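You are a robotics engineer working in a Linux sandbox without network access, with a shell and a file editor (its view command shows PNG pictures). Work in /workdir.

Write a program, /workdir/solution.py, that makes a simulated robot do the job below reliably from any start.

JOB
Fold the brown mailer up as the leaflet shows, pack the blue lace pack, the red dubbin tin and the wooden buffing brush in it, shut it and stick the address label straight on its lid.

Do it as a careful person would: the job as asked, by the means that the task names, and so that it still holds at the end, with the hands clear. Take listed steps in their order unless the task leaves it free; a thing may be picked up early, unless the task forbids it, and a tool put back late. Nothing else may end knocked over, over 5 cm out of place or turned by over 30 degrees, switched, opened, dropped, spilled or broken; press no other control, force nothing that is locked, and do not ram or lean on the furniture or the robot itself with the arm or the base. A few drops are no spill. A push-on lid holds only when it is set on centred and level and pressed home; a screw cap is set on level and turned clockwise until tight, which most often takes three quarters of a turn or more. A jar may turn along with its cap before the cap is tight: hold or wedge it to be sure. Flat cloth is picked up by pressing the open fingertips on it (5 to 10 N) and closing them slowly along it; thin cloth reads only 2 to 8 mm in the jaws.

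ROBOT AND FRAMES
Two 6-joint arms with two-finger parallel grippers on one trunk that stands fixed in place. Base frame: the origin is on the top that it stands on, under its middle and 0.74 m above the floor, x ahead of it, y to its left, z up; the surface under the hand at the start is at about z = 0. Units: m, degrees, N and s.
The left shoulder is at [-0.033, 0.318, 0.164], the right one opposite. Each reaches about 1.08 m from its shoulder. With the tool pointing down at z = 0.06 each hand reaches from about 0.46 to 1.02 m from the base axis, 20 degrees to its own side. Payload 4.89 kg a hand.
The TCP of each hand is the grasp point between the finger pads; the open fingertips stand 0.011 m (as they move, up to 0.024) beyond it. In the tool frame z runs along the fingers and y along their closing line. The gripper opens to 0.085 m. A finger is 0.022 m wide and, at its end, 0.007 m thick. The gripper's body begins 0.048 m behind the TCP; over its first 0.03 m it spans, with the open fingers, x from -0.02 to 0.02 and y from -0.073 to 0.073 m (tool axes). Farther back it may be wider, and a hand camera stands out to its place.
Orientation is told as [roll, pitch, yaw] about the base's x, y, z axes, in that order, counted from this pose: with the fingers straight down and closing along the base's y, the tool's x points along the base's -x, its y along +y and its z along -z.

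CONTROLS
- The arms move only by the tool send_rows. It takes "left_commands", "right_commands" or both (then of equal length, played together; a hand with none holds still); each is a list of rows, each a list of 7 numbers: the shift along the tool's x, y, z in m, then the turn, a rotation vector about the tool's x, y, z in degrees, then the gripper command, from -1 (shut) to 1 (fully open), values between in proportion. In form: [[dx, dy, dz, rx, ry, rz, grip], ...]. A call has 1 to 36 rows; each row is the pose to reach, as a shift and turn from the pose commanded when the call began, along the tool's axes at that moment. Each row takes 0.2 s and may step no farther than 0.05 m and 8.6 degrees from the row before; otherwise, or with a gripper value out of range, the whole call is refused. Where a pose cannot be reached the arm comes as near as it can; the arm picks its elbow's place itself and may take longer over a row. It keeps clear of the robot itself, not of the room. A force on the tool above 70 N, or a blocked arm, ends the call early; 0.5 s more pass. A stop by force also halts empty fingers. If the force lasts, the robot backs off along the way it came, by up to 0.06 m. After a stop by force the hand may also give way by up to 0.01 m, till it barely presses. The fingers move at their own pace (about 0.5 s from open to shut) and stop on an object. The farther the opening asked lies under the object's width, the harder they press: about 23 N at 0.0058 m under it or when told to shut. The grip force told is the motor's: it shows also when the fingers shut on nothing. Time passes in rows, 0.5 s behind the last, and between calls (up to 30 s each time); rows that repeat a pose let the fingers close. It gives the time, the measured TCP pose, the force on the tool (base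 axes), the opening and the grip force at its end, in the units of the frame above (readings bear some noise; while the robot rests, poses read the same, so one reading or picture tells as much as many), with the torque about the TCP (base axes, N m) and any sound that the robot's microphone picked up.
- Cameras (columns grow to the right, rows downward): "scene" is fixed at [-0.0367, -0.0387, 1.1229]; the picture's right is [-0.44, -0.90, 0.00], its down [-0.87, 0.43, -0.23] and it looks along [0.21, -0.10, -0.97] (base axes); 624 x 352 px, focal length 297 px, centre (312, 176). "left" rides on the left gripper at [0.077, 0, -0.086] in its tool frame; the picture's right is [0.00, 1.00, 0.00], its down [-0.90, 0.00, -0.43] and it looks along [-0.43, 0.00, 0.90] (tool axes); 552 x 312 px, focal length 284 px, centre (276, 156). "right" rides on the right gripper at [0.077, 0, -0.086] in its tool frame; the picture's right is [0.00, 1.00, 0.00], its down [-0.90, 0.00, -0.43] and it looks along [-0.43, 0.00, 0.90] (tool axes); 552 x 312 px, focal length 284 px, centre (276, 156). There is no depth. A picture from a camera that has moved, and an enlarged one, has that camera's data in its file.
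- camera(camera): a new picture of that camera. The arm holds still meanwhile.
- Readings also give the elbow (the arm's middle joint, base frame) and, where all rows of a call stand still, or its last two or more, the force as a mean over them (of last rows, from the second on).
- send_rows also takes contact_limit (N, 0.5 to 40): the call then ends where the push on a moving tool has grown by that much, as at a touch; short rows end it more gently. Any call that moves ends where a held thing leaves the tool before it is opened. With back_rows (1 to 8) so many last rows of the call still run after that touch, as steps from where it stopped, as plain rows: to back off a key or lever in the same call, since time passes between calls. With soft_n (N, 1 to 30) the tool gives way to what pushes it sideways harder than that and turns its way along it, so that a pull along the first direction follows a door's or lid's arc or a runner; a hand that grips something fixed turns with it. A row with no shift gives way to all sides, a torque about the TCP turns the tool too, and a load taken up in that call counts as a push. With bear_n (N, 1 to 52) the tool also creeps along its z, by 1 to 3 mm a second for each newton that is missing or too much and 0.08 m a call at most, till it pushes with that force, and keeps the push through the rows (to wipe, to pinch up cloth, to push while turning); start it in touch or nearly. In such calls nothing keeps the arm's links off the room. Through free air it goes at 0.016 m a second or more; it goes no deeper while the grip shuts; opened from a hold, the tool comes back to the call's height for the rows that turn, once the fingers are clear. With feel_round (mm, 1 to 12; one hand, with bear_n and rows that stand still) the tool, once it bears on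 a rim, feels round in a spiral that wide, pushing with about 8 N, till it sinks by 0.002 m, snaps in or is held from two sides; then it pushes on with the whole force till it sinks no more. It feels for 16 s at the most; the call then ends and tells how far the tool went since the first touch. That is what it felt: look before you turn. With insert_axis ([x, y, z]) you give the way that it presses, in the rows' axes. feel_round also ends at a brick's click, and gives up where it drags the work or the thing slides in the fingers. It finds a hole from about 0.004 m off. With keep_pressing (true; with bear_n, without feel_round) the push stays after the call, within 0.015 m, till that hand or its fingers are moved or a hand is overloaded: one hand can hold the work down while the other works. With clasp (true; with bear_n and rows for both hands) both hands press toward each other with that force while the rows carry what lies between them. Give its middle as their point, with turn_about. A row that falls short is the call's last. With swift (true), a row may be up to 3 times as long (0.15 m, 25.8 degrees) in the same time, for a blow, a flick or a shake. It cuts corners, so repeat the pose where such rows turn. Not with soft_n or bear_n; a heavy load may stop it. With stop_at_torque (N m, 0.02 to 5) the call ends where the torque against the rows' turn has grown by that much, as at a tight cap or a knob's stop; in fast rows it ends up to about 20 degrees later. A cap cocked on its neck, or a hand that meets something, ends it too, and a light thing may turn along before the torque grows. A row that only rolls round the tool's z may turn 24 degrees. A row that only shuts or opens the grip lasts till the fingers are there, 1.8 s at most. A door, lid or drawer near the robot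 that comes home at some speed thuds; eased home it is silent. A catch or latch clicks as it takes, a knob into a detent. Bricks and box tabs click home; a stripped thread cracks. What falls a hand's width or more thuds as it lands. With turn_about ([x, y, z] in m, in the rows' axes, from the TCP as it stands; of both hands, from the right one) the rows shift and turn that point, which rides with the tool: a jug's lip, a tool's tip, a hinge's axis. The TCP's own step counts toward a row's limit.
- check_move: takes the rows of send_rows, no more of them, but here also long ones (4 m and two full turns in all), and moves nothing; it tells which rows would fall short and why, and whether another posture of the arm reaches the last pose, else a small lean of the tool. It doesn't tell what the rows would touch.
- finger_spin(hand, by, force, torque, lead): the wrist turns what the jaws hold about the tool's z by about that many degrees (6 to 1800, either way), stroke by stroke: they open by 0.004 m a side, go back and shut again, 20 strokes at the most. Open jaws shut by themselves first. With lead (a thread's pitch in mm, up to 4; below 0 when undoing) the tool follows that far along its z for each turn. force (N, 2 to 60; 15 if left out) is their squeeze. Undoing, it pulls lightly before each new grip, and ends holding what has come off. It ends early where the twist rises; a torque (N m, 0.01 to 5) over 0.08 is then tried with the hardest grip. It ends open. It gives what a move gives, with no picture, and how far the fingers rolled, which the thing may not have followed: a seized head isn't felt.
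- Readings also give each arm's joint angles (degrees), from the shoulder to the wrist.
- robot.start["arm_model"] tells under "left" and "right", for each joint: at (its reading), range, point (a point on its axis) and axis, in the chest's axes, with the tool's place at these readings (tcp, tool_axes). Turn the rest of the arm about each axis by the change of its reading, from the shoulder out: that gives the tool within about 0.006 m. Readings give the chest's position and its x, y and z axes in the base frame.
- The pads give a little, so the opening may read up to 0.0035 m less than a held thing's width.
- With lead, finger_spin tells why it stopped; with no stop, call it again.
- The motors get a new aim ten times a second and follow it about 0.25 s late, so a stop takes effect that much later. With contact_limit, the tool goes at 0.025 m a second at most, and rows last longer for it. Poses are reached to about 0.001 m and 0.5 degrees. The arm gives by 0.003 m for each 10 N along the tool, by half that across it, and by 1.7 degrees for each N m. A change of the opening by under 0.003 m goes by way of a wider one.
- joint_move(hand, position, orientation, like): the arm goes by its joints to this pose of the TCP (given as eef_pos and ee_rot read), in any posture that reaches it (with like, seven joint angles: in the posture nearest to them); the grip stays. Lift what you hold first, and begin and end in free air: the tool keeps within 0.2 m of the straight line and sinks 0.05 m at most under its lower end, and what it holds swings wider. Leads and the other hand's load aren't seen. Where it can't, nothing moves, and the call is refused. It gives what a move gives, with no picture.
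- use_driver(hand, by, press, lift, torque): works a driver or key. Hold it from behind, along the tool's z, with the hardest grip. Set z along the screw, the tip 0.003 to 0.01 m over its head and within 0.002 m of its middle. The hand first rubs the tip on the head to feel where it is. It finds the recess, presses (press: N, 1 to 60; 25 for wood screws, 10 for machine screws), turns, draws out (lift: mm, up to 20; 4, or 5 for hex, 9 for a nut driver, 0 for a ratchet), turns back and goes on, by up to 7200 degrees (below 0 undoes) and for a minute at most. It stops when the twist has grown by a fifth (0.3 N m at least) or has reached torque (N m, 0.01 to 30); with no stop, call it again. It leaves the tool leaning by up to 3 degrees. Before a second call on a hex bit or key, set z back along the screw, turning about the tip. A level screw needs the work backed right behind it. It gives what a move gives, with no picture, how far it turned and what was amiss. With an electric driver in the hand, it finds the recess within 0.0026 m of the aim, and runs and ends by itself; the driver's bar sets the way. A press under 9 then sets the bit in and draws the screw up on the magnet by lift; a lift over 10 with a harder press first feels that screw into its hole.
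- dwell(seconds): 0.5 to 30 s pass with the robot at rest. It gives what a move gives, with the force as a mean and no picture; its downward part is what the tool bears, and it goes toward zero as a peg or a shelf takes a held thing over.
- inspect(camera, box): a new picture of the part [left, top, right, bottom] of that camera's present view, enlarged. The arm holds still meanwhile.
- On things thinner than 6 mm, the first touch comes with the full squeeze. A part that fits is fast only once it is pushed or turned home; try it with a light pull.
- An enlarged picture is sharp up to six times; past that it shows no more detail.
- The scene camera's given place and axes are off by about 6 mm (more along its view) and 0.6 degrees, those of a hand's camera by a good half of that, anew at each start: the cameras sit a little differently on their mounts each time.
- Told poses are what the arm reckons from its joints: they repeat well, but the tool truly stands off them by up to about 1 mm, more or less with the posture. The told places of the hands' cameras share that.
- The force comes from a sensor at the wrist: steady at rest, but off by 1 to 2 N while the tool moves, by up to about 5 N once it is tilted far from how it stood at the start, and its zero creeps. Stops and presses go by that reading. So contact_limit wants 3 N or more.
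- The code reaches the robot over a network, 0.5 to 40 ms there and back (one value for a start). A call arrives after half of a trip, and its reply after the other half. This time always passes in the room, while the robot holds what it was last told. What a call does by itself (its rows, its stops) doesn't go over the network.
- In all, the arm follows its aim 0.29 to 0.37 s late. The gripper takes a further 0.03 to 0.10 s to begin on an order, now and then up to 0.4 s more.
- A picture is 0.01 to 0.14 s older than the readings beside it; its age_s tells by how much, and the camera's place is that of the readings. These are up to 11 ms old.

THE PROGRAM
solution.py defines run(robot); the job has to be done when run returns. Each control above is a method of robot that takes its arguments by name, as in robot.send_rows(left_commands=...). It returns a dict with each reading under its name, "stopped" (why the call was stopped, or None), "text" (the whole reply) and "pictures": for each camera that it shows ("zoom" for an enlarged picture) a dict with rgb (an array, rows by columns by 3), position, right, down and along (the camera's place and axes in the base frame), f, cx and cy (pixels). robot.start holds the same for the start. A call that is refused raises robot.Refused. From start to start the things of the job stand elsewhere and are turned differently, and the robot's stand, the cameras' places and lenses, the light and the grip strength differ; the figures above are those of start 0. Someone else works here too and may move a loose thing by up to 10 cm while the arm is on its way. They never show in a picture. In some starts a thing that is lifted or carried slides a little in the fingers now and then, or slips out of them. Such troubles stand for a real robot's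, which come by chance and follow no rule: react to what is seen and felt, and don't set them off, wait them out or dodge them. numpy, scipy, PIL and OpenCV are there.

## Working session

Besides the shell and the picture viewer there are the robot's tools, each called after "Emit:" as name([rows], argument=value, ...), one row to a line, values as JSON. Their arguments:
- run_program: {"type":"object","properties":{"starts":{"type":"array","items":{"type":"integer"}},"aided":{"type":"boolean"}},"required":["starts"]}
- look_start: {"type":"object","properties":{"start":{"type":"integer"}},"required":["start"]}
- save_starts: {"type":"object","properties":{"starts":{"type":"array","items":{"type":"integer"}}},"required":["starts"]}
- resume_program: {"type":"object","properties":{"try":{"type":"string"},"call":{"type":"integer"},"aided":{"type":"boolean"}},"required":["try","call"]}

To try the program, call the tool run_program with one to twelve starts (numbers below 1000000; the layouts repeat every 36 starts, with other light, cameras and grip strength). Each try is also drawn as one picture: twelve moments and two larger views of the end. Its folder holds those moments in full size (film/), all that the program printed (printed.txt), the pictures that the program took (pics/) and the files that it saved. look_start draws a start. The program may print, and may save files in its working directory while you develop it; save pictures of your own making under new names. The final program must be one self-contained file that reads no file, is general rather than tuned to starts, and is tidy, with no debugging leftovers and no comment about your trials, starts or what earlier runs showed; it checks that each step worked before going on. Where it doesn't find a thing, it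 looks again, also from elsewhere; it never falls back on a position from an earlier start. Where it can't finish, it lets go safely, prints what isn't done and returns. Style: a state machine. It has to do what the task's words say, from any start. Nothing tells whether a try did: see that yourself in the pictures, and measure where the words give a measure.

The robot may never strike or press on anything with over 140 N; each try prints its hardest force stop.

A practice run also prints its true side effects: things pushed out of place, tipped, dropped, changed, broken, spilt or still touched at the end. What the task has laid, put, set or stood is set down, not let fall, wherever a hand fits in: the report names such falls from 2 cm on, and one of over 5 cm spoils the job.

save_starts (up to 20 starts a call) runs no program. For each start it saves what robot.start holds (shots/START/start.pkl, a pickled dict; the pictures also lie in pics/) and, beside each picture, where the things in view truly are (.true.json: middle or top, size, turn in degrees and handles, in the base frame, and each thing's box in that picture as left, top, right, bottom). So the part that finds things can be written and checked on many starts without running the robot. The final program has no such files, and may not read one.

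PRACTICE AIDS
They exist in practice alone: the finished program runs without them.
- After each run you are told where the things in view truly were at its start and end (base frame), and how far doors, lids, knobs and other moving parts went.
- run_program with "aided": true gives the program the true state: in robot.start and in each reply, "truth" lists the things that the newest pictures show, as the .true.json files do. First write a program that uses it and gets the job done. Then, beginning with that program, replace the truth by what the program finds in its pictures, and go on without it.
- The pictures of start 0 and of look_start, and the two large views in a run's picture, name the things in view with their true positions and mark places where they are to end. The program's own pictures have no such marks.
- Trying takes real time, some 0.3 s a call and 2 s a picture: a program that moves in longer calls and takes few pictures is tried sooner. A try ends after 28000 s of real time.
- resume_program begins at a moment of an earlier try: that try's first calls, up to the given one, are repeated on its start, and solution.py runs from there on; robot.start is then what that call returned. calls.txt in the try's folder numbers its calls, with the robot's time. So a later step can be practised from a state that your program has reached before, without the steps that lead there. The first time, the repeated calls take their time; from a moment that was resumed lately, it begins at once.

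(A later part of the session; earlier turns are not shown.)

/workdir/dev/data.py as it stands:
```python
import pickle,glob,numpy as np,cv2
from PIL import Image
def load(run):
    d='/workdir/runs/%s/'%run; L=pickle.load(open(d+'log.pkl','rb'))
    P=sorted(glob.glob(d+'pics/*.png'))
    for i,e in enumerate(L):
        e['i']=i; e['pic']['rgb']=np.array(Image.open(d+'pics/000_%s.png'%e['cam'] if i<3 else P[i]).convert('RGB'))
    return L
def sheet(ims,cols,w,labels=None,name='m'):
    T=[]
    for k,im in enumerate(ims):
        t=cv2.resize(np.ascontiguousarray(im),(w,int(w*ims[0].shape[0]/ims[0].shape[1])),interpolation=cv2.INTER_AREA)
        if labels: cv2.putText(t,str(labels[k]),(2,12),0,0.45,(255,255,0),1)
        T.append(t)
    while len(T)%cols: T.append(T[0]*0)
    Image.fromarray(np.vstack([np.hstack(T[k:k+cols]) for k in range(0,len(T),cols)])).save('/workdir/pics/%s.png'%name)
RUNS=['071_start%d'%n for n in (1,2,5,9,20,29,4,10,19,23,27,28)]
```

```bash
cd /workdir && cat src/f_sight.py src/g_eyes.py dev/aid.py dev/vt.py dev/data.py dev/t_rec.py dev/t_full.py dev/build.sh dev/lib.py
```

```text
# --------------------------------------------------------------------------
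# Finding things in pictures
# --------------------------------------------------------------------------

def camera_pose(picture):
    axes = np.transpose([picture[name] for name in ("right", "down", "along")])
    return pose(1000 * np.array(picture["position"]), Rotation.from_matrix(axes).as_matrix())


def hidden(eye, points, balls, radii):
    """Which points a set of balls hides from the eye."""
    rays, balls = np.float32(points - eye), np.float32(balls - eye)
    reach = norm(rays)[:, None]
    ahead = rays @ balls.T / reach
    along = np.clip(ahead, 0, reach)
    return (along * (along - 2 * ahead) < np.float32(radii ** 2 - norm(balls) ** 2)).any(1)


def ramp(value, none, full):
    return np.clip((value - none) / (full - none), 0, 1)


class Lens:
    """What is learnt of a camera: how it really sits on its mount, and the colour that it gives the grey table."""

    def __init__(self, name):
        self.name, self.offset, self.white = name, np.eye(4), np.array([3.0, 4.0])
        self.spread = np.repeat((6.0, 0.6) if name == "scene" else (3.5, 0.35), 3)
        self.wobble = 12.0 if name == "scene" else 4.0  # how far off one picture's place may be


class View:
    """A picture, less the parts that the robot covers."""

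    def __init__(self, lens, picture, balls, radii):
        self.lens, self.told = lens, camera_pose(picture)
        self.f, self.centre = picture["f"], np.array([picture["cx"], picture["cy"]]) - 0.5
        self.logs = 100 * np.log(cv2.GaussianBlur(np.float32(picture["rgb"]), (0, 0), 0.7) + 8)
        rows, columns = self.logs.shape[:2]
        v, u = np.mgrid[1.5:rows:4, 1.5:columns:4]
        rays = np.stack([u - self.centre[0], v - self.centre[1], 0 * u + self.f], -1).reshape(-1, 3)
        covered = hidden(np.zeros(3), 3000 / self.f * rays, apply(inv(self.told), balls), radii + 4).reshape(u.shape)
        self.open = np.float32(cv2.resize(np.float32(covered), (columns, rows)) == 0)

    def eye(self):
        return self.told @ self.lens.offset

    def pixels(self, points):
        """Where points show in the picture, and where they are in the camera's frame."""
        local = apply(inv(self.eye()), points)
        return self.centre + self.f * local[..., :2] / np.maximum(local[..., 2:], 10), local

    def sees(self, points):
        pixels, local = self.pixels(points)
        return (sample(self.open, pixels[None])[0] == 1) & (local[:, 2] > 30)

    def silhouette(self, faces):
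        mask = np.zeros(self.open.shape, np.uint8)
        for face in faces:
            pixels, local = self.pixels(face)
            if (local[:, 2] > 10).sum() > 2:
                cv2.fillPoly(mask, [np.int32(16 * pixels[local[:, 2] > 10])], 1, shift=4)
        return np.float32(mask)

    def tints(self):
        """Redness and yellowness against the table's grey, and the warmth of both, which is 30 for the card."""
        red = self.logs[..., 0] - self.logs[..., 1] - np.float32(self.white()[0])
        yellow = self.logs[..., 1] - self.logs[..., 2] - np.float32(self.white()[1])
        return red, yellow, 0.47 * red + 0.88 * yellow

    def white(self):
        return self.lens.white

    def shade(self):
        """How much darker than the light parts of the picture each pixel is."""
        return np.percentile(self.logs[::4, ::4, 2], 80) - self.logs[..., 2]

    def colour(self, name):
        """How much each pixel looks like this colour, from 0 to 1."""
        red, _, warmth = self.tints()
        if name == "brown":
            return ramp(warmth, 3, 26) * ramp(self.logs[..., 2], 548, 535)
        if name == "orange":
            return ramp(red, 15, 25) * ramp(red, 50, 38)
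        if name == "red":
            return ramp(red, 25, 60)
        if name == "blue":
            return ramp(warmth, -3, -40)
        if name == "dark":
            return ramp(self.shade(), 20, 60)
        return ramp(self.shade(), 85, 5)

    def flattened(self, image, corner, step, size):
        """An image of this view, laid on a level grid (rows along x) that begins at a corner."""
        inward = inv(self.eye())
        plane = np.column_stack([step * inward[:3, 1], step * inward[:3, 0], apply(inward, corner)])
        to_pixels = np.array([(self.f, 0, self.centre[0]), (0, self.f, self.centre[1]), Z]) @ plane
        flat = cv2.warpPerspective(image, to_pixels, tuple(size[::-1]), flags=cv2.INTER_LINEAR | cv2.WARP_INVERSE_MAP)
        flat[np.add.outer(plane[2, 1] * np.arange(size[0]), plane[2, 0] * np.arange(size[1])) + plane[2, 2] < 30] = 0
        return flat


def sample(image, pixels):
    return cv2.remap(image, np.float32(pixels), None, cv2.INTER_LINEAR)


def slab(outline, low, high):
    """The faces of an upright prism."""
    under, over = (np.array([(x, y, z) for x, y, *_ in outline], float) for z in (low, high))
    return [over, under] + [np.array([under[k - 1], under[k], over[k], over[k - 1]]) for k in range(len(outline))]


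def oblong(width, length):
    return [(x * width / 2, y * length / 2) for x, y in ((1, -1), (1, 1), (-1, 1), (-1, -1))]


def dots(xs, ys, z):
    return np.array([(x, y, z) for x in xs for y in ys], float)


class Figure:
    """The look of a rigid thing: faces whose outline parts its colour from the rest, and marks
    where that colour is and where it isn't. Its state is its spot."""

    def __init__(self, colour, faces, marks, blanks=(), period=360.0):
        self.colour, self.period = colour, period
        self.outlines = [along_outline(face, 6) for face in faces]
        self.marks, self.blanks = marks, np.reshape(blanks, (-1, 3))

    def faces(self, state):
        frame = lying(*state)
        return [apply(frame, outline) for outline in self.outlines]


class MailerFigure(Figure):
    """The mailer, folded so far. Its state is its spot and the angles of the creases that can still give."""

    def __init__(self, folds, loose=()):
        self.folds, self.loose = folds, list(loose)
        marks = [apply(T, 0.85 * along_outline(PANELS[name][2], 45) + 0.15 * PANELS[name][2].mean(0))
                 for name, T in panel_poses(folds).items()]
        super().__init__("brown", [outline for _, _, outline in PANELS.values()], np.vstack(marks))
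        self.skins = [(1,) if T[2, 2] == 1 else (1, -1) for T in panel_poses(folds).values()]

    def faces(self, state):
        frame, poses = lying(*state[:3]), panel_poses({**self.folds, **dict(zip(self.loose, state[3:]))})
        return [apply(frame @ T, outline + skin * CARD / 2 * Z)
                for T, outline, skins in zip(poses.values(), self.outlines, self.skins) for skin in skins]


def locate(figure, views, low, high, yaws=None, step=5.0):
    """The spot between two corners at which a figure's marks agree best with the views, and how well (up to 1)."""
    points = np.vstack([figure.marks, figure.blanks])
    weights = np.concatenate([np.full(len(each), s / max(len(each), 1)) for each, s in ((figure.marks, 1), (figure.blanks, -1))])
    reach = int(norm(points[:, :2]).max() / step) + 1
    cells = np.int32((np.subtract(high, low)) / step) + 1
    levels, level_of = np.unique(np.round(points[:, 2] / 6) * 6, return_inverse=True)
    votes = [np.dstack([(2 * view.colour(figure.colour) - 1) * view.open, view.open]) for view in views]
    maps = []
    for z in levels:
        total = sum(view.flattened(vote, (*(np.array(low) - reach * step), z), step, cells + 2 * reach)
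                    for view, vote in zip(views, votes))
        maps.append(cv2.blur(total[..., 0] / (total[..., 1] + 0.1), (2, 2)))
    best = -np.inf, None
    for yaw in np.arange(*(yaws or (0, figure.period)), min(150 / reach, 8)):
        places = np.int32(np.round((points @ rot(Z, yaw).T)[:, :2] / step + 0.5)) + reach
        places = np.minimum(places, 2 * reach)
        score = np.zeros(cells, np.float32)
        for (i, j), level, weight in zip(places, level_of, weights):
            cv2.scaleAdd(maps[level][i:i + cells[0], j:j + cells[1]], weight, score, score)
        if score.max() > best[0]:
            best = score.max(), np.append(low + step * np.array(np.unravel_index(score.argmax(), cells)), yaw)
    return best[1], best[0] / np.abs(weights).sum()


TAPS = np.arange(-14, 15)


def find_edges(view, image, faces, reach):
    """Looks across a figure's outline for the edge of its colour, up to `reach` away. Returns the outline's points
    in view (their numbers, places in the camera's frame, normals) and the edge's offsets in pixels, or NaN."""
    pixels, local = view.pixels(np.vstack(faces))
    ahead = view.pixels(np.vstack([np.roll(face, -1, 0) for face in faces]))[0] - pixels
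    behind = pixels - view.pixels(np.vstack([np.roll(face, 1, 0) for face in faces]))[0]
    normals = ahead[:, ::-1] * (1, -1) / (norm(ahead)[:, None] + 1e-9)
    sides = sample(view.silhouette(faces), pixels[:, None] + normals[:, None] * np.array([-3, -1.6, 1.6, 3])[:, None])
    outward = np.round(sides) @ (1, 1, -1, -1) / 2
    straight = (ahead * behind).sum(1) > 0.8 * norm(ahead) * norm(behind)
    rows = np.flatnonzero((np.abs(outward) == 1) & straight & (local[:, 2] > 30) & (norm(ahead) > 0.7))
    normals, stride = normals[rows] * outward[rows, None], np.maximum(reach * view.f / local[rows, 2] / 10, 0.6)
    if not len(rows):
        return rows, local[rows], normals, stride
    across = pixels[rows, None] + (stride[:, None] * normals)[:, None] * TAPS[:, None]
    profile, seen = sample(image, across), sample(view.open, across) == 1
    contrast = ndimage.correlate1d(profile, np.array([1, 1, 1, 1, 0, -1, -1, -1, -1]) / 4, mode="nearest")
    contrast *= ndimage.minimum_filter1d(seen, 7, mode="constant")
    peak = (contrast - 0.012 * np.abs(TAPS)).argmax(1)
    slope = np.maximum(-np.diff(profile), 0) ** 2 * (np.abs(TAPS[1:] - 0.5 - TAPS[peak, None]) < 3)
    offsets = stride * (slope @ (TAPS[1:] - 0.5)) / (slope.sum(1) + 1e-9)
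    offsets[contrast[np.arange(len(rows)), peak] < 0.33] = np.nan
    kept = seen[:, np.abs(TAPS) <= 4].all(1)
    return rows[kept], local[rows[kept]], normals[kept], offsets[kept]


class Fit:
    """A figure's state, fitted to the edges in some views from a guess that is good to about `spread`.
    `error` is what remains of that, and `shares` tells for each view how much of the outline was found in place."""

    def __init__(self, figure, views, guess, spread, reaches=(16, 10, 6, 4, 3), lenses=()):
        self.state, size = np.array(guess, float), len(guess)
        spreads = np.concatenate([spread, *(lens.spread for lens in lenses), *([view.lens.wobble] * 3 for view in views)])
        images, gone = [view.colour(figure.colour) for view in views], np.zeros(len(spreads))
        for reach in reaches:
            faces = figure.faces(self.state)
            motions = np.stack([np.vstack(figure.faces(self.state + nudge)) - np.vstack(faces)
                                for nudge in 0.01 * np.eye(size)], -1) / 0.01
            parts = []
            for k, (view, image) in enumerate(zip(views, images)):
                rows, local, normals, offsets = find_edges(view, image, faces, reach)
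                across = np.column_stack([normals, -(normals * local[:, :2]).sum(1) / local[:, 2]])
                slopes = np.zeros((len(rows), len(spreads)))
                slopes[:, :size] = np.einsum("ni,nij->nj", across @ view.eye()[:3, :3].T, motions[rows])
                if view.lens in lenses:
                    first = size + 6 * lenses.index(view.lens)
                    slopes[:, first:first + 6] = -np.hstack([across, np.radians(np.cross(local, across))])
                first = size + 6 * len(lenses) + 3 * k
                slopes[:, first:first + 3] = -across
                pixel = local[:, 2] / view.f
                parts.append((slopes, offsets * pixel, np.hypot(0.7, 0.5 * pixel), np.full(len(rows), k)))
            slopes, offsets, noise, view_of = map(np.concatenate, zip(*parts))
            found, offsets = np.isfinite(offsets), np.nan_to_num(offsets)
            misses = offsets
            for tolerance in np.geomspace(reach, 0.3, 7):
                weights = found / (1 + (misses / (noise + tolerance)) ** 2) ** 2 / (2.5 * noise) ** 2
                firmness = (slopes.T * weights) @ slopes + np.diag(spreads ** -2.0)
                change = np.linalg.solve(firmness, slopes.T @ (weights * offsets) - gone / spreads ** 2)
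                misses = offsets - slopes @ change
            gone[:size + 6 * len(lenses)] += change[:size + 6 * len(lenses)]
            self.state += change[:size]
            for lens, shift in zip(lenses, change[size:size + 6 * len(lenses)].reshape(-1, 6)):
                lens.offset = lens.offset @ pose(shift[:3], Rotation.from_rotvec(shift[3:], degrees=True).as_matrix())
        good = found & (np.abs(misses) < 2.5 * noise)
        self.error = np.sqrt(np.diag(inv(firmness)))[:size]
        self.counts = np.bincount(view_of, minlength=len(views))
        self.shares = np.bincount(view_of, good, len(views)) / np.maximum(self.counts, 1)
        self.share = good.sum() / max(len(good), 12)


# --------------------------------------------------------------------------
# Looking
# --------------------------------------------------------------------------

MAST_BALLS = np.vstack([apply(MAST[2].frame, np.linspace(-500, 500, 41)[:, None] * Z),
                        [(0, 0, 25), (-55, 0, 90), (0, 0, 90), (55, 0, 90)]])
MAST_RADII = np.array([24] * 41 + [54, 44, 38, 38])
BESIDE_LENS = np.array([place.get("x", 0) <= 0 for _, place in ARM])


class Looker:
    """Takes pictures, and takes a hand's camera to where it sees a place."""

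    def __init__(self, rig, room):
        self.rig, self.room = rig, room
        self.mounts = {hand: inv(rig.at(hand)) @ camera_pose(rig.reading["pictures"][hand]) for hand in HANDS}

    def obstacles(self, camera, arms):
        """The robot's balls and their radii, as they stand in a camera's way."""
        kept = {hand: BESIDE_LENS | (hand != camera) for hand in HANDS}
        return (np.vstack([MAST_BALLS] + [arms[hand][kept[hand]] for hand in HANDS]),
                np.concatenate([MAST_RADII] + [ARM_RADII[kept[hand]] for hand in HANDS]))

    def go_and_see(self, points, distance, hands=HANDS, unlike=()):
        """Takes a camera to a clear view of the points that is unlike those from these
        camera poses. Returns its hand, or None where no hand gets there."""
        rig, middle, options = self.rig, points.mean(0), []
        for hand in hands:
            poses, costs = [], []
            for camera, lean, share in itertools.product(range(0, 360, 20), (-25, -12, 0, 15), (1, 0.8, 1.25)):
                T = tool((0, 0, 0), camera, lean, camera)
                poses.append(shifted(T, middle - apply(T @ self.mounts[hand], share * distance * Z)))
                costs.append(2 * abs(lean + 15) + 300 * abs(share - 1))
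            q = joints(hand, np.array(poses))
< truncated lines 285-2243 >
..., "back wall": self.back_wall,
                      "side": self.side, "pack": self.pack, "wing": self.wing, "shut": self.shut,
                      "label": self.label, "smooth": self.smooth}

    def run(self):
        state = self.survey
        while state:
            try:
                state = state()
            except (Trouble, self.robot.Refused) as trouble:
                state = self.recover(trouble)

    # ---- Parts that the states share

    def placed(self, keys):
        return [(self.room.mailer @ T, gap) for T, gap in keys]

    def play(self, hand, keys, speed=80.0, **options):
        return self.rig.move({hand: self.placed(keys)}, speed, **options)

    def arrive(self, strokes, **options):
        self.rig.travel({hand: self.placed(stroke.keys()) for hand, stroke in strokes.items()}, **options)

    def check_in_place(self):
        before = spot_of(self.room.mailer)
        self.eyes.find_mailer()
        if spot_distance(spot_of(self.room.mailer), before) > 12:
            raise Moved("the mailer has moved")

    def take_hold(self, hand, stroke, force=25.0):
        self.play(hand, stroke.legs["come"])
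        if "on" in stroke.legs:
            self.rig.press(hand, self.placed(stroke.legs["on"])[0], force)
        if "shut" in stroke.legs:
            self.rig.fingers(hand, 0)

    def let_go(self, hand, stroke):
        if "shut" in stroke.legs:
            self.rig.fingers(hand, stroke.legs["leave"][0][1])
        self.play(hand, stroke.legs["leave"], 150)

    def begin(self, job="hold", force=25.0):
        """Both hands come to the mailer and the helper takes hold. Returns the working hand and its legs."""
        way = self.way
        self.arrive({way.helper: way.helps[job], way.hand: way.work})
        self.check_in_place()
        self.take_hold(way.helper, way.helps[job], force)
        self.check_in_place()
        return way.hand, way.legs

    def end(self, job="hold"):
        self.let_go(self.way.helper, self.way.helps[job])
        return self.verify

    # ---- The states

    def survey(self):
        self.eyes.survey()
        return self.plan

    def plan(self):
        room = self.room
        stage = next((steps for steps in (folding_steps, packing_steps, closing_steps) if steps(room, room.folds)), None)
        if stage is None:
            return self.finish
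        expected = spot_of(room.mailer)
        self.eyes.find_mailer()
        if not self.itinerary or spot_distance(spot_of(room.mailer), expected) > 25:
            found = plan_ahead(room, stage, room.folds, 300) or plan_ahead(room, stage, room.folds, np.inf)
            self.itinerary = found[1] if found else [(None, None)]
        result, aim = self.itinerary[0]
        steps = [step for step in stage(room, room.folds) if result in (None, step.result)]
        self.haul, self.way = plan_step(room, steps, 900 if self.hauls_made else 400, aim)
        if self.haul:
            return self.drag
        self.hauls_made = 0
        return self.steps[self.way.step.name]

    def drag(self):
        rig, (hand, stroke, frames) = self.rig, self.haul
        self.hauls_made += 1
        if self.hauls_made > 16:
            raise Trouble("the mailer does not come to where there is room")
        over, gap = stroke.keys()[0]
        rig.travel({hand: [(frame @ over, gap) for frame in frames]})
        self.check_in_place()
        if "push" in stroke.legs:
            self.play(hand, stroke.legs["come"])
            on, held = self.placed(stroke.legs["on"])[0], stroke.legs["push"][0][0]
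            level = 0.0 if self.room.folds else rig.feel(hand, on) + 1
            poses = [shifted(T, level * Z) for T in (on[0], *(frames @ held))]
        elif stroke.only_presses():
            self.take_hold(hand, stroke, 16)
            places = apply(frames, stroke.bears[0])
            poses = shifted(rig.aim[hand], (places[1:] - places[0]) / CREEP)
        else:
            self.take_hold(hand, stroke)
            poses = frames[1:] @ inv(self.room.mailer) @ rig.aim[hand]
        rig.move({hand: [(T, 0.0 if "shut" in stroke.legs else gap) for T in poses]}, 85)
        self.room.mailer = frames[-1]
        self.let_go(hand, stroke)
        return self.plan

    def front_wall(self):
        rig, (hand, legs) = self.rig, self.begin(force=30)
        self.play(hand, legs["come"])
        level = rig.feel(hand, self.placed(legs["on"])[0]) * Z
        for name, speed in (("aside", 70), ("lift", 12), ("fold", 50), ("leave", 100)):
            rig.move({hand: [(shifted(T, level), gap) for T, gap in self.placed(legs[name])]}, speed)
            if name == "fold":
                rig.dwell(4)
        return self.end()

    def lift_lid(self):
        (hand, legs), helper, helps = self.begin("tip"), self.way.helper, self.way.helps
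        self.play(helper, helps["tip"].legs["tip"], 30)
        self.play(hand, legs["come"] + legs["rest"])
        self.play(helper, helps["tip"].legs["shut"], 30)
        self.let_go(helper, helps["tip"])
        self.arrive({helper: helps["floor"]}, alone=True)
        self.take_hold(helper, helps["floor"])
        self.play(hand, legs["lift"], 125)
        self.rig.dwell(2)
        self.play(hand, legs["leave"], 150)
        return self.end("floor")

    def back_wall(self):
        hand, legs = self.begin()
        self.play(hand, legs["come"] + legs["fold"], 120)
        self.rig.dwell(4)
        self.play(hand, legs["leave"], 150)
        return self.end()

    def side(self):
        (hand, legs), helper, hold = self.begin(), self.way.helper, self.way.helps["hold"]
        self.play(hand, legs["come"] + legs.get("ears", []), 125)
        if "roll" not in legs:
            self.play(hand, legs["leave"], 150)
            return self.end()
        self.play(hand, legs["stand"] + legs["beside"], 130)
        self.play(helper, hold.legs["tip"], 30)
        self.play(hand, legs["under"], 125)
        self.play(helper, hold.legs["shut"], 30)
        self.play(hand, legs["lift"], 125)
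        self.play(hand, legs["roll"], 40, settle=2)
        self.play(hand, legs["sink"], 40)
        self.latch(hand, legs["leave"])
        return self.end()

    def latch(self, hand, leave):
        """The fingers bring the tabs over their slots, and the palm presses them home."""
        rig = self.rig
        rig.heard = ""
        astride = self.placed(leave)[0][0]
        for gap in (8.0, 7.0, 6.0):
            rig.fingers(hand, gap)
            rig.nudge(hand, -22 * Z, 20, settle=6)
            rig.move({hand: [(rig.at(hand), gap)]})
            rig.fingers(hand, 14)
            rig.move({hand: [(astride, 14)]})
            if "click" in rig.heard:
                break
        rig.fingers(hand, 35)
        self.play(hand, leave, 150)
        if "click" not in rig.heard:
            raise Trouble("the tabs did not click")

    def pack(self):
        rig, room, way = self.rig, self.room, self.way
        hand, legs, (name,) = way.hand, way.legs, way.step.result
        rig.travel({hand: way.work.fetch.keys() + self.placed(way.work.keys())})
        planned = room.goods[name]
        self.eyes.find_goods(name, hand)
        if spot_distance(spot_of(room.goods[name]), spot_of(planned)) > 20:
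            raise Moved(f"the {name} has moved")
        pick = way.work.fetch.changed(room.goods[name] @ inv(planned)).legs
        rig.move({hand: pick["come"]}, 80)
        rig.fingers(hand, 0)
        rig.move({hand: pick["lift"]}, 80)
        width, length, height = GOODS[name]
        load = apply(inv(goods_grip(name)), [(0, y, height / 2) for y in np.linspace(-1, 1, 3) * (length - width) / 2]), 28
        self.arrive({hand: way.work}, load=load, alone=True)
        self.eyes.find_mailer()
        self.play(hand, legs["come"], 70)
        self.play(hand, legs["down"], 25, contact_limit=8)
        rig.fingers(hand, width + 7)
        self.play(hand, legs["leave"][1:], 80)
        return self.verify

    def wing(self):
        hand, legs = self.begin()
        self.play(hand, legs["fold"], 70)
        self.rig.dwell(4)
        self.play(hand, legs["leave"], 100)
        return self.end()

    def shut(self):
        rig, (hand, legs) = self.rig, self.begin()
        self.play(hand, legs["take"], 120)
        rig.fingers(hand, 0)
        self.play(hand, legs["crease"], 40)
        rig.dwell(2)
        self.play(hand, legs["ease"], 60)
        rig.fingers(hand, 30)
        for name, speed in (("over", 120), ("guide", 45), ("close", 40)):
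            self.play(hand, legs[name], speed)
        rig.dwell(4)
        self.play(hand, legs["leave"], 100)
        return self.end()

    def label(self):
        rig, room, way = self.rig, self.room, self.way
        hand, helper, legs, planned = way.hand, way.helper, way.legs, room.label
        self.eyes.find_label()
        if spot_distance(spot_of(room.label), spot_of(planned)) > 12:
            raise Moved("the label has moved")
        peel = way.work.fetch.changed(room.label @ inv(planned))
        rig.travel({hand: peel.keys() + self.placed(way.work.keys())})
        self.eyes.find_label(hand)
        rig.move({hand: peel.legs["come"]}, 60)
        rig.fingers(hand, 0)
        rig.move({hand: peel.legs["peel"]}, 30)
        rig.move({hand: peel.legs["leave"]}, 80)
        load = apply(inv(peel.legs["come"][-1][0]) @ room.label, [(x, y, -10) for x in (-25, 25) for y in (-22, 22)]), 38
        self.arrive({hand: way.work}, load=load, alone=True)
        self.eyes.find_mailer()
        self.play(hand, legs["come"] + legs["lay"], 45, settle=2)
        self.arrive({helper: way.helps["hold"]}, alone=True)
        self.take_hold(helper, way.helps["hold"], 15)
        self.play(hand, legs["free"], 15)
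        self.play(hand, legs["leave"], 25)
        return self.end()

    def smooth(self):
        rig, hand, legs = self.rig, self.way.hand, self.way.legs
        self.arrive({hand: self.way.work})
        self.check_in_place()
        for T, gap in self.placed(legs["dabs"]):
            rig.move({hand: [(shifted(T, 14 * Z), gap)]}, 60, settle=2)
            rig.press(hand, (T, gap), 12)
            rig.move({hand: [(shifted(T, 14 * Z), gap)]})
        self.play(hand, legs["leave"])
        return self.verify

    def verify(self):
        self.room.folds.update(self.way.step.result)
        self.itinerary.pop(0)
        self.eyes.verify(self.way.step)
        return self.plan

    def finish(self):
        self.eyes.final()

    def recover(self, trouble):
        self.itinerary = []
        return self.plan if isinstance(trouble, Moved) else None


# ---- development only
import time
np.set_printoptions(precision=1, suppress=True, linewidth=200)
TRUE = {}
SHORT = lambda n: ''.join(w[0] for w in n.split())


class Spy:
    """Passes calls on, and keeps the truth."""
    def __init__(self, robot):
        self.robot, self.start, self.Refused, self.calls, self.log = robot, robot.start, robot.Refused, 0, None
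        self.note(robot.start)

    def note(self, r):
        self.fresh = {t['name'].replace('brown mailer ', ''): t for t in (r.get('truth') or [])}
        TRUE.update(self.fresh)
        return r

    def __getattr__(self, name):
        def call(**kw):
            r = self.note(getattr(self.robot, name)(**kw)); self.calls += 1
            if self.log and name == 'send_rows': self.log(r, [h for h in HANDS if h + '_commands' in kw])
            return r
        return call


def true_pose(name, z=0):
    t = TRUE[name]
    return lying(t['centre'][0] * 1000, t['centre'][1] * 1000, t['yaw'], z)


def fill_room(room):
    if 'label feeder' in TRUE:
        room.blocks['feeder'] = Box(true_pose('label feeder'), (-60, -52, 0), (60, 59, 75))
        room.blocks['label'] = Box(true_pose('label feeder'), (-50, -83, 68), (50, 9, 76))
    if 'mailer leaflet' in TRUE:
        room.blocks['leaflet'] = Box(true_pose('mailer leaflet') @ pose((0, -96, 0), rot(X, -29)), (-210, 0, -80), (210, 170, 305))
    room.label = TrueEyes.find_label(None)
    for n in NAMES:
        if n not in room.folds: room.goods[n] = TrueEyes.find_goods(None, n)
    if 'goods board' in TRUE:
        room.blocks['board'] = Box(true_pose('goods board'), (-70, -135, 0), (70, 135, 29))


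class TrueEyes:
    def __init__(self, rig, room):
        self.rig, self.room = rig, room
        fill_room(room)

    def find_mailer(self, *a, **k):
        self.room.mailer = true_pose('brown mailer')

    def find_goods(self, n, hand=None):
        full = NAMES[n]
        if full in TRUE: return true_pose(full, 9) @ lying(0, 0, 90)
        return true_pose('goods board', 9) @ lying(0, 90 * (list(NAMES).index(n) - 1), 90)

    def find_label(self, hand=None):
        return true_pose('label feeder', 75.3) @ pose((0, -36.3, 0))


NAMES = {'lace pack': 'blue lace pack', 'dubbin tin': 'red dubbin tin', 'buffing brush': 'wooden buffing brush'}


def watch(job, spy):
    last = {}
    def log(r, hands, tag=''):
        old, job.rig.reading = job.rig.reading, r
        M = job.room.mailer
        import sys
        f = sys._getframe(); names = []
        while f: names.append(f.f_code.co_name); f = f.f_back
        if 'travel' in names: hands = []
        s = ' STOP' if r['stopped'] else ''
        if len(hands) == 1 and norm(job.rig.force(OTHER[hands[0]]) - last.get('F', 0)) > 4:
            last['F'] = job.rig.force(OTHER[hands[0]]); s += ' oF%s' % str((last['F'] @ M[:3, :3]).round().astype(int).tolist()).replace(' ', '')
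        for h in hands:
            tip = apply(inv(M) @ job.rig.at(h), (0, 0, finger_length(job.rig.opening(h))))
            s += ' %s%s F%s g%.0f' % (h[0], str(tip.round().astype(int).tolist()).replace(' ', ''), str((job.rig.force(h) @ M[:3, :3]).round().astype(int).tolist()).replace(' ', ''), job.rig.opening(h))
        for n, t in sorted(spy.fresh.items()):
            if 'now' in t and abs(t['now'] - last.get(n, 0)) > 1.5:
                s += ' %s=%.0f' % (SHORT(n), t['now']); last[n] = t['now']
        if 'brown mailer' in spy.fresh:
            e = np.append(spot_of(inv(M) @ true_pose('brown mailer')), TRUE['brown mailer']['tilt'])
            if np.abs(e - last.get('M', 0)).max() > 1.2: s += ' dM%s' % str(e.round().astype(int).tolist()).replace(' ', ''); last['M'] = e
        if 0: s += ' Z ' + ' '.join('%s%.0f' % (SHORT(n), 1000 * t['centre'][2]) for n, t in spy.fresh.items() if n in PANELS and 'ear' not in n)
        for k in r:
            if 'sound' in k or 'hear' in k: s += ' SOUND %s %s' % (k, r[k])
        if s: print('#%d t%.0f%s' % (spy.calls, r['clock'], s))
        job.rig.reading = old
    spy.log = log


def keywise(rig, below=61):
    """Plays slow moves key by key, so that each is logged."""
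    move = rig.move
    def each(ways, speed=100.0, **kw):
        if speed >= below or not rig.keywise: return move(ways, speed, **kw)
        for keys in zip(*ways.values()):
            if move({h: [k] for h, k in zip(ways, keys)}, speed, **kw): return True
    rig.move, rig.keywise = each, True
```

```bash
cd /workdir && sed -n 34,60p src/g_eyes.py; cat dev/vt.py dev/data.py dev/t_rec.py dev/t_full.py dev/build.sh; cat /tmp/survey.txt | cut -c1-400 | tail -n +5
```

```text
                poses.append(shifted(T, middle - apply(T @ self.mounts[hand], share * distance * Z)))
                costs.append(2 * abs(lean + 15) + 300 * abs(share - 1))
            q = joints(hand, np.array(poses))
            other = rig.balls(OTHER[hand])
            for T, angles, cost in zip(poses, q, costs):
                if np.isfinite(angles).all():
                    balls, eye = arm_shape(hand, angles, OPEN)[1], T @ self.mounts[hand]
                    covered = hidden(eye[:3, 3], points, *self.obstacles(hand, {hand: balls, OTHER[hand]: other}))
                    cost += 600 * covered.mean() + 150 * (arms_gap(balls, other) < TIGHT)
                    cost += np.abs(angles - joints(hand, rig.aim[hand], 8)).max() / 2
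                    cost += sum(5 * max(80 - norm(turn_between(eye, before)), 0) for before in unlike)
                    options.append((cost, hand, T, angles))
        tries = 0
        for _, hand, T, angles in sorted(options, key=lambda option: option[0]):
            if tries < 3 and self.room.travel_gap(hand, angles, OPEN, FAR_OFF, self.room.card()) > 20:
                tries += 1
                if rig.try_travel({hand: [(T, OPEN)]}):
                    return hand
        return None
from lib import *
from data import *
def setup(run):
    L=load(run); lens={c:Lens(c) for c in ('scene','left','right')}
    for e in L:
        arms={h:arm_shape(h,joints(h,e['at'][h],30),min(e['gap'][h],85))[1] for h in HANDS}
        e['v']=View(lens[e['cam']],e['pic'],*Looker.obstacles(None,e['cam'],arms))
    return L,lens
def ts(e,name='brown mailer'):
    t=e['true'][name]; return np.array([t['centre'][0]*1000,t['centre'][1]*1000,t['yaw']])
def whites(L,lens):
    for c,l in lens.items():
        S=[]
        for e in L:
            if e['cam']==c and e['tag'] in('start','survey','calib'):
                P=dots(range(-60,340,12),range(-460,461,12),0); P=P[e['v'].sees(P)]
                if len(P): S.append(sample(e['v'].logs,e['v'].pixels(P)[0][None])[0])
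        S=np.vstack(S); S=S[(S.max(1)<553)&(S[:,1]>np.median(S[:,1]))]; l.white=np.median(-np.diff(S),0)
def overlay(e,fig,state,reach=3):
    im=cv2.resize(e['pic']['rgb'],None,fx=2,fy=2); v=e['v']; faces=fig.faces(state)
    im[cv2.resize(v.open,None,fx=2,fy=2)<1]//=2
    rows,local,n,o=find_edges(v,v.colour(fig.colour),faces,reach); px=v.pixels(np.vstack(faces)[rows])[0] if len(rows) else []
    for p,nn,oo in zip(px,n,o):
        a=tuple(np.int32(2*p+1).tolist())
        if np.isnan(oo): cv2.circle(im,a,2,(255,0,0),-1)
        else: cv2.circle(im,a,2,(0,200,0),-1); cv2.line(im,a,tuple(np.int32(2*(p+nn*oo)+1).tolist()),(0,0,255),2)
    return im
if __name__=='__main__':
  for r in RUNS:
    t=time.time(); L,lens=setup(r); whites(L,lens); t1=time.time()
    S=[e for e in L if e['tag'] in('start','survey','calib')]; V=[e['v'] for e in S]; fig=MailerFigure({})
    spot,sc=locate(fig,[e['v'] for e in S if e['tag']!='calib'],(-300,-700),(600,700),step=10); t2=time.time()
    f0=Fit(fig,V,spot,(15,15,5)); f=Fit(fig,V,f0.state,(15,15,5),(25,16,10),lenses=list(lens.values()))
    for l in lens.values(): l.wobble=0.7
    f=Fit(fig,V,f.state,(15,15,5),(8,6,4,3),lenses=list(lens.values()))
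    print(r,'loc',wrap(spot-ts(L[0])),'%.2f'%sc,'fit',wrap(f0.state-ts(L[0])),'cal',wrap(f.state-ts(L[0])),f.error,'%.2f'%f.share,(f.shares*100)[f.counts>10].astype(int),'t %.1f %.1f %.1f'%(t1-t,t2-t1,time.time()-t2))
    print('   ',*[(l.white,l.offset[:3,3],turn_between(np.eye(4),l.offset)) for l in lens.values()])
import pickle,glob,numpy as np,cv2
from PIL import Image
def load(run):
    d='/workdir/runs/%s/'%run; L=pickle.load(open(d+'log.pkl','rb'))
    P=sorted(glob.glob(d+'pics/*.png'))
    for i,e in enumerate(L):
        e['i']=i; e['pic']['rgb']=np.array(Image.open(d+'pics/000_%s.png'%e['cam'] if i<3 else P[i]).convert('RGB'))
    return L
def sheet(ims,cols,w,labels=None,name='m'):
    T=[]
    for k,im in enumerate(ims):
        t=cv2.resize(np.ascontiguousarray(im),(w,int(w*ims[0].shape[0]/ims[0].shape[1])),interpolation=cv2.INTER_AREA)
        if labels: cv2.putText(t,str(labels[k]),(2,12),0,0.45,(255,255,0),1)
        T.append(t)
    while len(T)%cols: T.append(T[0]*0)
    Image.fromarray(np.vstack([np.hstack(T[k:k+cols]) for k in range(0,len(T),cols)])).save('/workdir/pics/%s.png'%name)
RUNS=['071_start%d'%n for n in (1,2,5,9,20,29,4,10,19,23,27,28)]
import pickle, copy, traceback, sys
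def disc(x, y, r, z=0):
    return np.array([(x, y, z)] + [(x + k * r * cos(a), y + k * r * sin(a), z) for a in range(0, 360, 45) for k in (0.5, 1)])
class Eyes(Looker, TrueEyes):
    def __init__(s, rig, room):
        Looker.__init__(s, rig, room) if 'pictures' in rig.reading and 'left' in rig.reading['pictures'] and 'right' in rig.reading['pictures'] else None
        s.rig, s.room, s.log = rig, room, []
        def miss(L): return np.mean([norm(np.subtract(L[0][k]['centre'][:2], TRUE[k]['centre'][:2])) for k in L[0] if k in TRUE])
        T, (room.table, room.walls) = LAYOUTS[FORCE] if FORCE is not None else min(LAYOUTS, key=miss)
        room.table, room.walls = np.array(room.table), np.array(room.walls)
        for k in T: TRUE.setdefault(k, T[k])
        fill_room(room)
        for cam, p in rig.reading.get('pictures', {}).items(): s.note(cam, p, 'start')
    def note(s, cam, p, tag):
        s.log.append(dict(call=s.rig.robot.calls, cam=cam, tag=tag, pic={k: v for k, v in p.items() if k != 'rgb'}, at={h: s.rig.at(h) for h in HANDS},
                          gap={h: s.rig.opening(h) for h in HANDS}, true=dict(TRUE), fresh=list(s.rig.robot.fresh), prior=s.room.mailer, folds=dict(s.room.folds)))
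    def snap(s, cams, tag=None):
        tag = tag or '/'.join(f.name for f in traceback.extract_stack()[-6:-1])
        s.seen = set()
        for cam in cams:
            s.note(cam, s.rig.robot.camera(camera=cam)['pictures'][cam], tag); s.seen |= set(s.rig.robot.fresh)
        pickle.dump(s.log, open('log.pkl', 'wb'))
        if 'address label' in s.seen and 'guess' in TRUE['label feeder']:
            T = true_pose('address label') @ pose((0, 36.3, 0)); TRUE['label feeder'] = dict(centre=T[:3, 3] / 1000, yaw=spot_of(T)[2])
        fill_room(s.room)
    def see(s, points, d, tag, **k):
        h = s.go_and_see(points, d, **k)
        if h: s.snap([h], tag); return s.rig.at(h) @ s.mounts[h]
        print('no view', tag, points[0]); return np.eye(4)
    def survey(s):
        s.room.headroom = 280
        for hand, k in (('left', 1), ('right', -1)):
            ts = [(120, 200), (400, 250), (330, 680), (50, 800), (-200, 280)]
            for x, y in ts:
                if s.room.wall_distance(np.array([x, k * y])) > 50: s.see(disc(x, k * y, 150), 520, 'survey', hands=[hand])
        s.room.headroom = 0; s.snap(['scene'], 'survey')
        TrueEyes.find_mailer(s)
        for hand in HANDS:
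            seen = []
            for d in (380, 260, 320): seen.append(s.see(apply(s.room.mailer, disc(0, 60, 170)), d, 'calib', hands=[hand], unlike=seen))
    def find_mailer(s):
        if getattr(s, 'when', 0) == s.rig.reading['clock']: return
        s.snap([h for h in HANDS if norm(s.rig.aim[h][:3, 3] - s.room.mailer[:3, 3]) < 420] + ['scene'] * ('check_in_place' not in traceback.extract_stack()[-2].name))
        if 'brown mailer' not in s.seen: s.see(apply(s.room.mailer, disc(0, 0, 100, 30)), 350, 'over')
        s.when = s.rig.reading['clock']; old = s.room.mailer; TrueEyes.find_mailer(s)
        e = spot_of(inv(old) @ s.room.mailer)
        if np.abs(e).max() > 4: print('  off', e.round(), traceback.extract_stack()[-3].name, end='')
    def find_goods(s, name, hand=None):
        p = TrueEyes.find_goods(s, name)
        s.snap([hand]) if hand else s.see(disc(*p[:2, 3], 60, 20), 300, 'goods')
        q = TrueEyes.find_goods(s, name)
        if norm(p[:3, 3] - q[:3, 3]) > 3: print('  goods off', spot_of(inv(p) @ q).round(), end='')
        return q
    def find_label(s, hand=None):
        p = TrueEyes.find_label(s)
        s.snap([hand]) if hand else s.see(disc(*p[:2, 3], 55, 75), 220, 'label')
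        q = TrueEyes.find_label(s)
        if norm(p[:3, 3] - q[:3, 3]) > 3: print('  label off', spot_of(inv(p) @ q).round(), end='')
        return q
    def verify(s, step):
        s.find_mailer(); out = ''; last = s.__dict__.setdefault('last', {})
        for n, t in sorted(TRUE.items()):
            if 'now' in t and abs(t['now'] - last.get(n, 0)) > 4: out += ' %s=%.0f' % (SHORT(n), t['now']); last[n] = t['now']
        for n in [NAMES[x] for x in step.result if x in NAMES] + ['address label'] * (step.name in ('label', 'smooth')):
            if n in TRUE: out += ' %s t%s' % (spot_of(inv(true_pose('brown mailer')) @ true_pose(n)).round(), TRUE[n].get('tilt'))
        print(' #%d t%.0f %s @%s%s' % (s.rig.robot.calls, s.rig.reading['clock'], step.name, spot_of(s.room.mailer).round().astype(int), out))
        bad = [n for n, v in s.room.folds.items() if n in s.seen and n in PANELS and abs(TRUE[n]['now'] - v) > 33]
        if bad: raise Trouble('BAD %s' % bad)
    def final(s):
        s.see(apply(s.room.mailer, disc(0, 0, 80, 79)), 260, 'end')
class Job(Job):
    def recover(j, e):
        print('\nFAIL #%d' % j.robot.calls, e, '/'.join(f.name for f in traceback.extract_tb(e.__traceback__)[1:])); j.eyes.snap(['scene', 'left', 'right'], 'fail')
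        return super().recover(e)
FORCE = None
def run(robot):
    Job(Spy(robot)).run()
#!/bin/bash
# build.sh            -> clean solution.py ; build.sh - < test.py -> with dev aids and the test's run()
cd /workdir; cat src/*.py dev/aid.py > dev/lib.py
if [ $# -eq 0 ]; then cat src/*.py > solution.py; else cat dev/lib.py "$@" > solution.py; fi
```

```bash
cd /workdir/dev && cat > /tmp/s.py <<'E'
import sys; sys.path.insert(0,'/workdir/dev')
from data import *
ims=[];lab=[]
for r in ('071_start10','071_start9'):
    L=load(r); S=[e for e in L if e['tag'] in('start','survey','calib')]
    for e in S[:16]: ims.append(cv2.resize(e['pic']['rgb'],(552,312))); lab.append('%s %d %s %s'%(r[9:],e['i'],e['cam'][0],e['tag']))
sheet(ims,4,390,lab)
E
python /tmp/s.py
```

```text
(no output)
```

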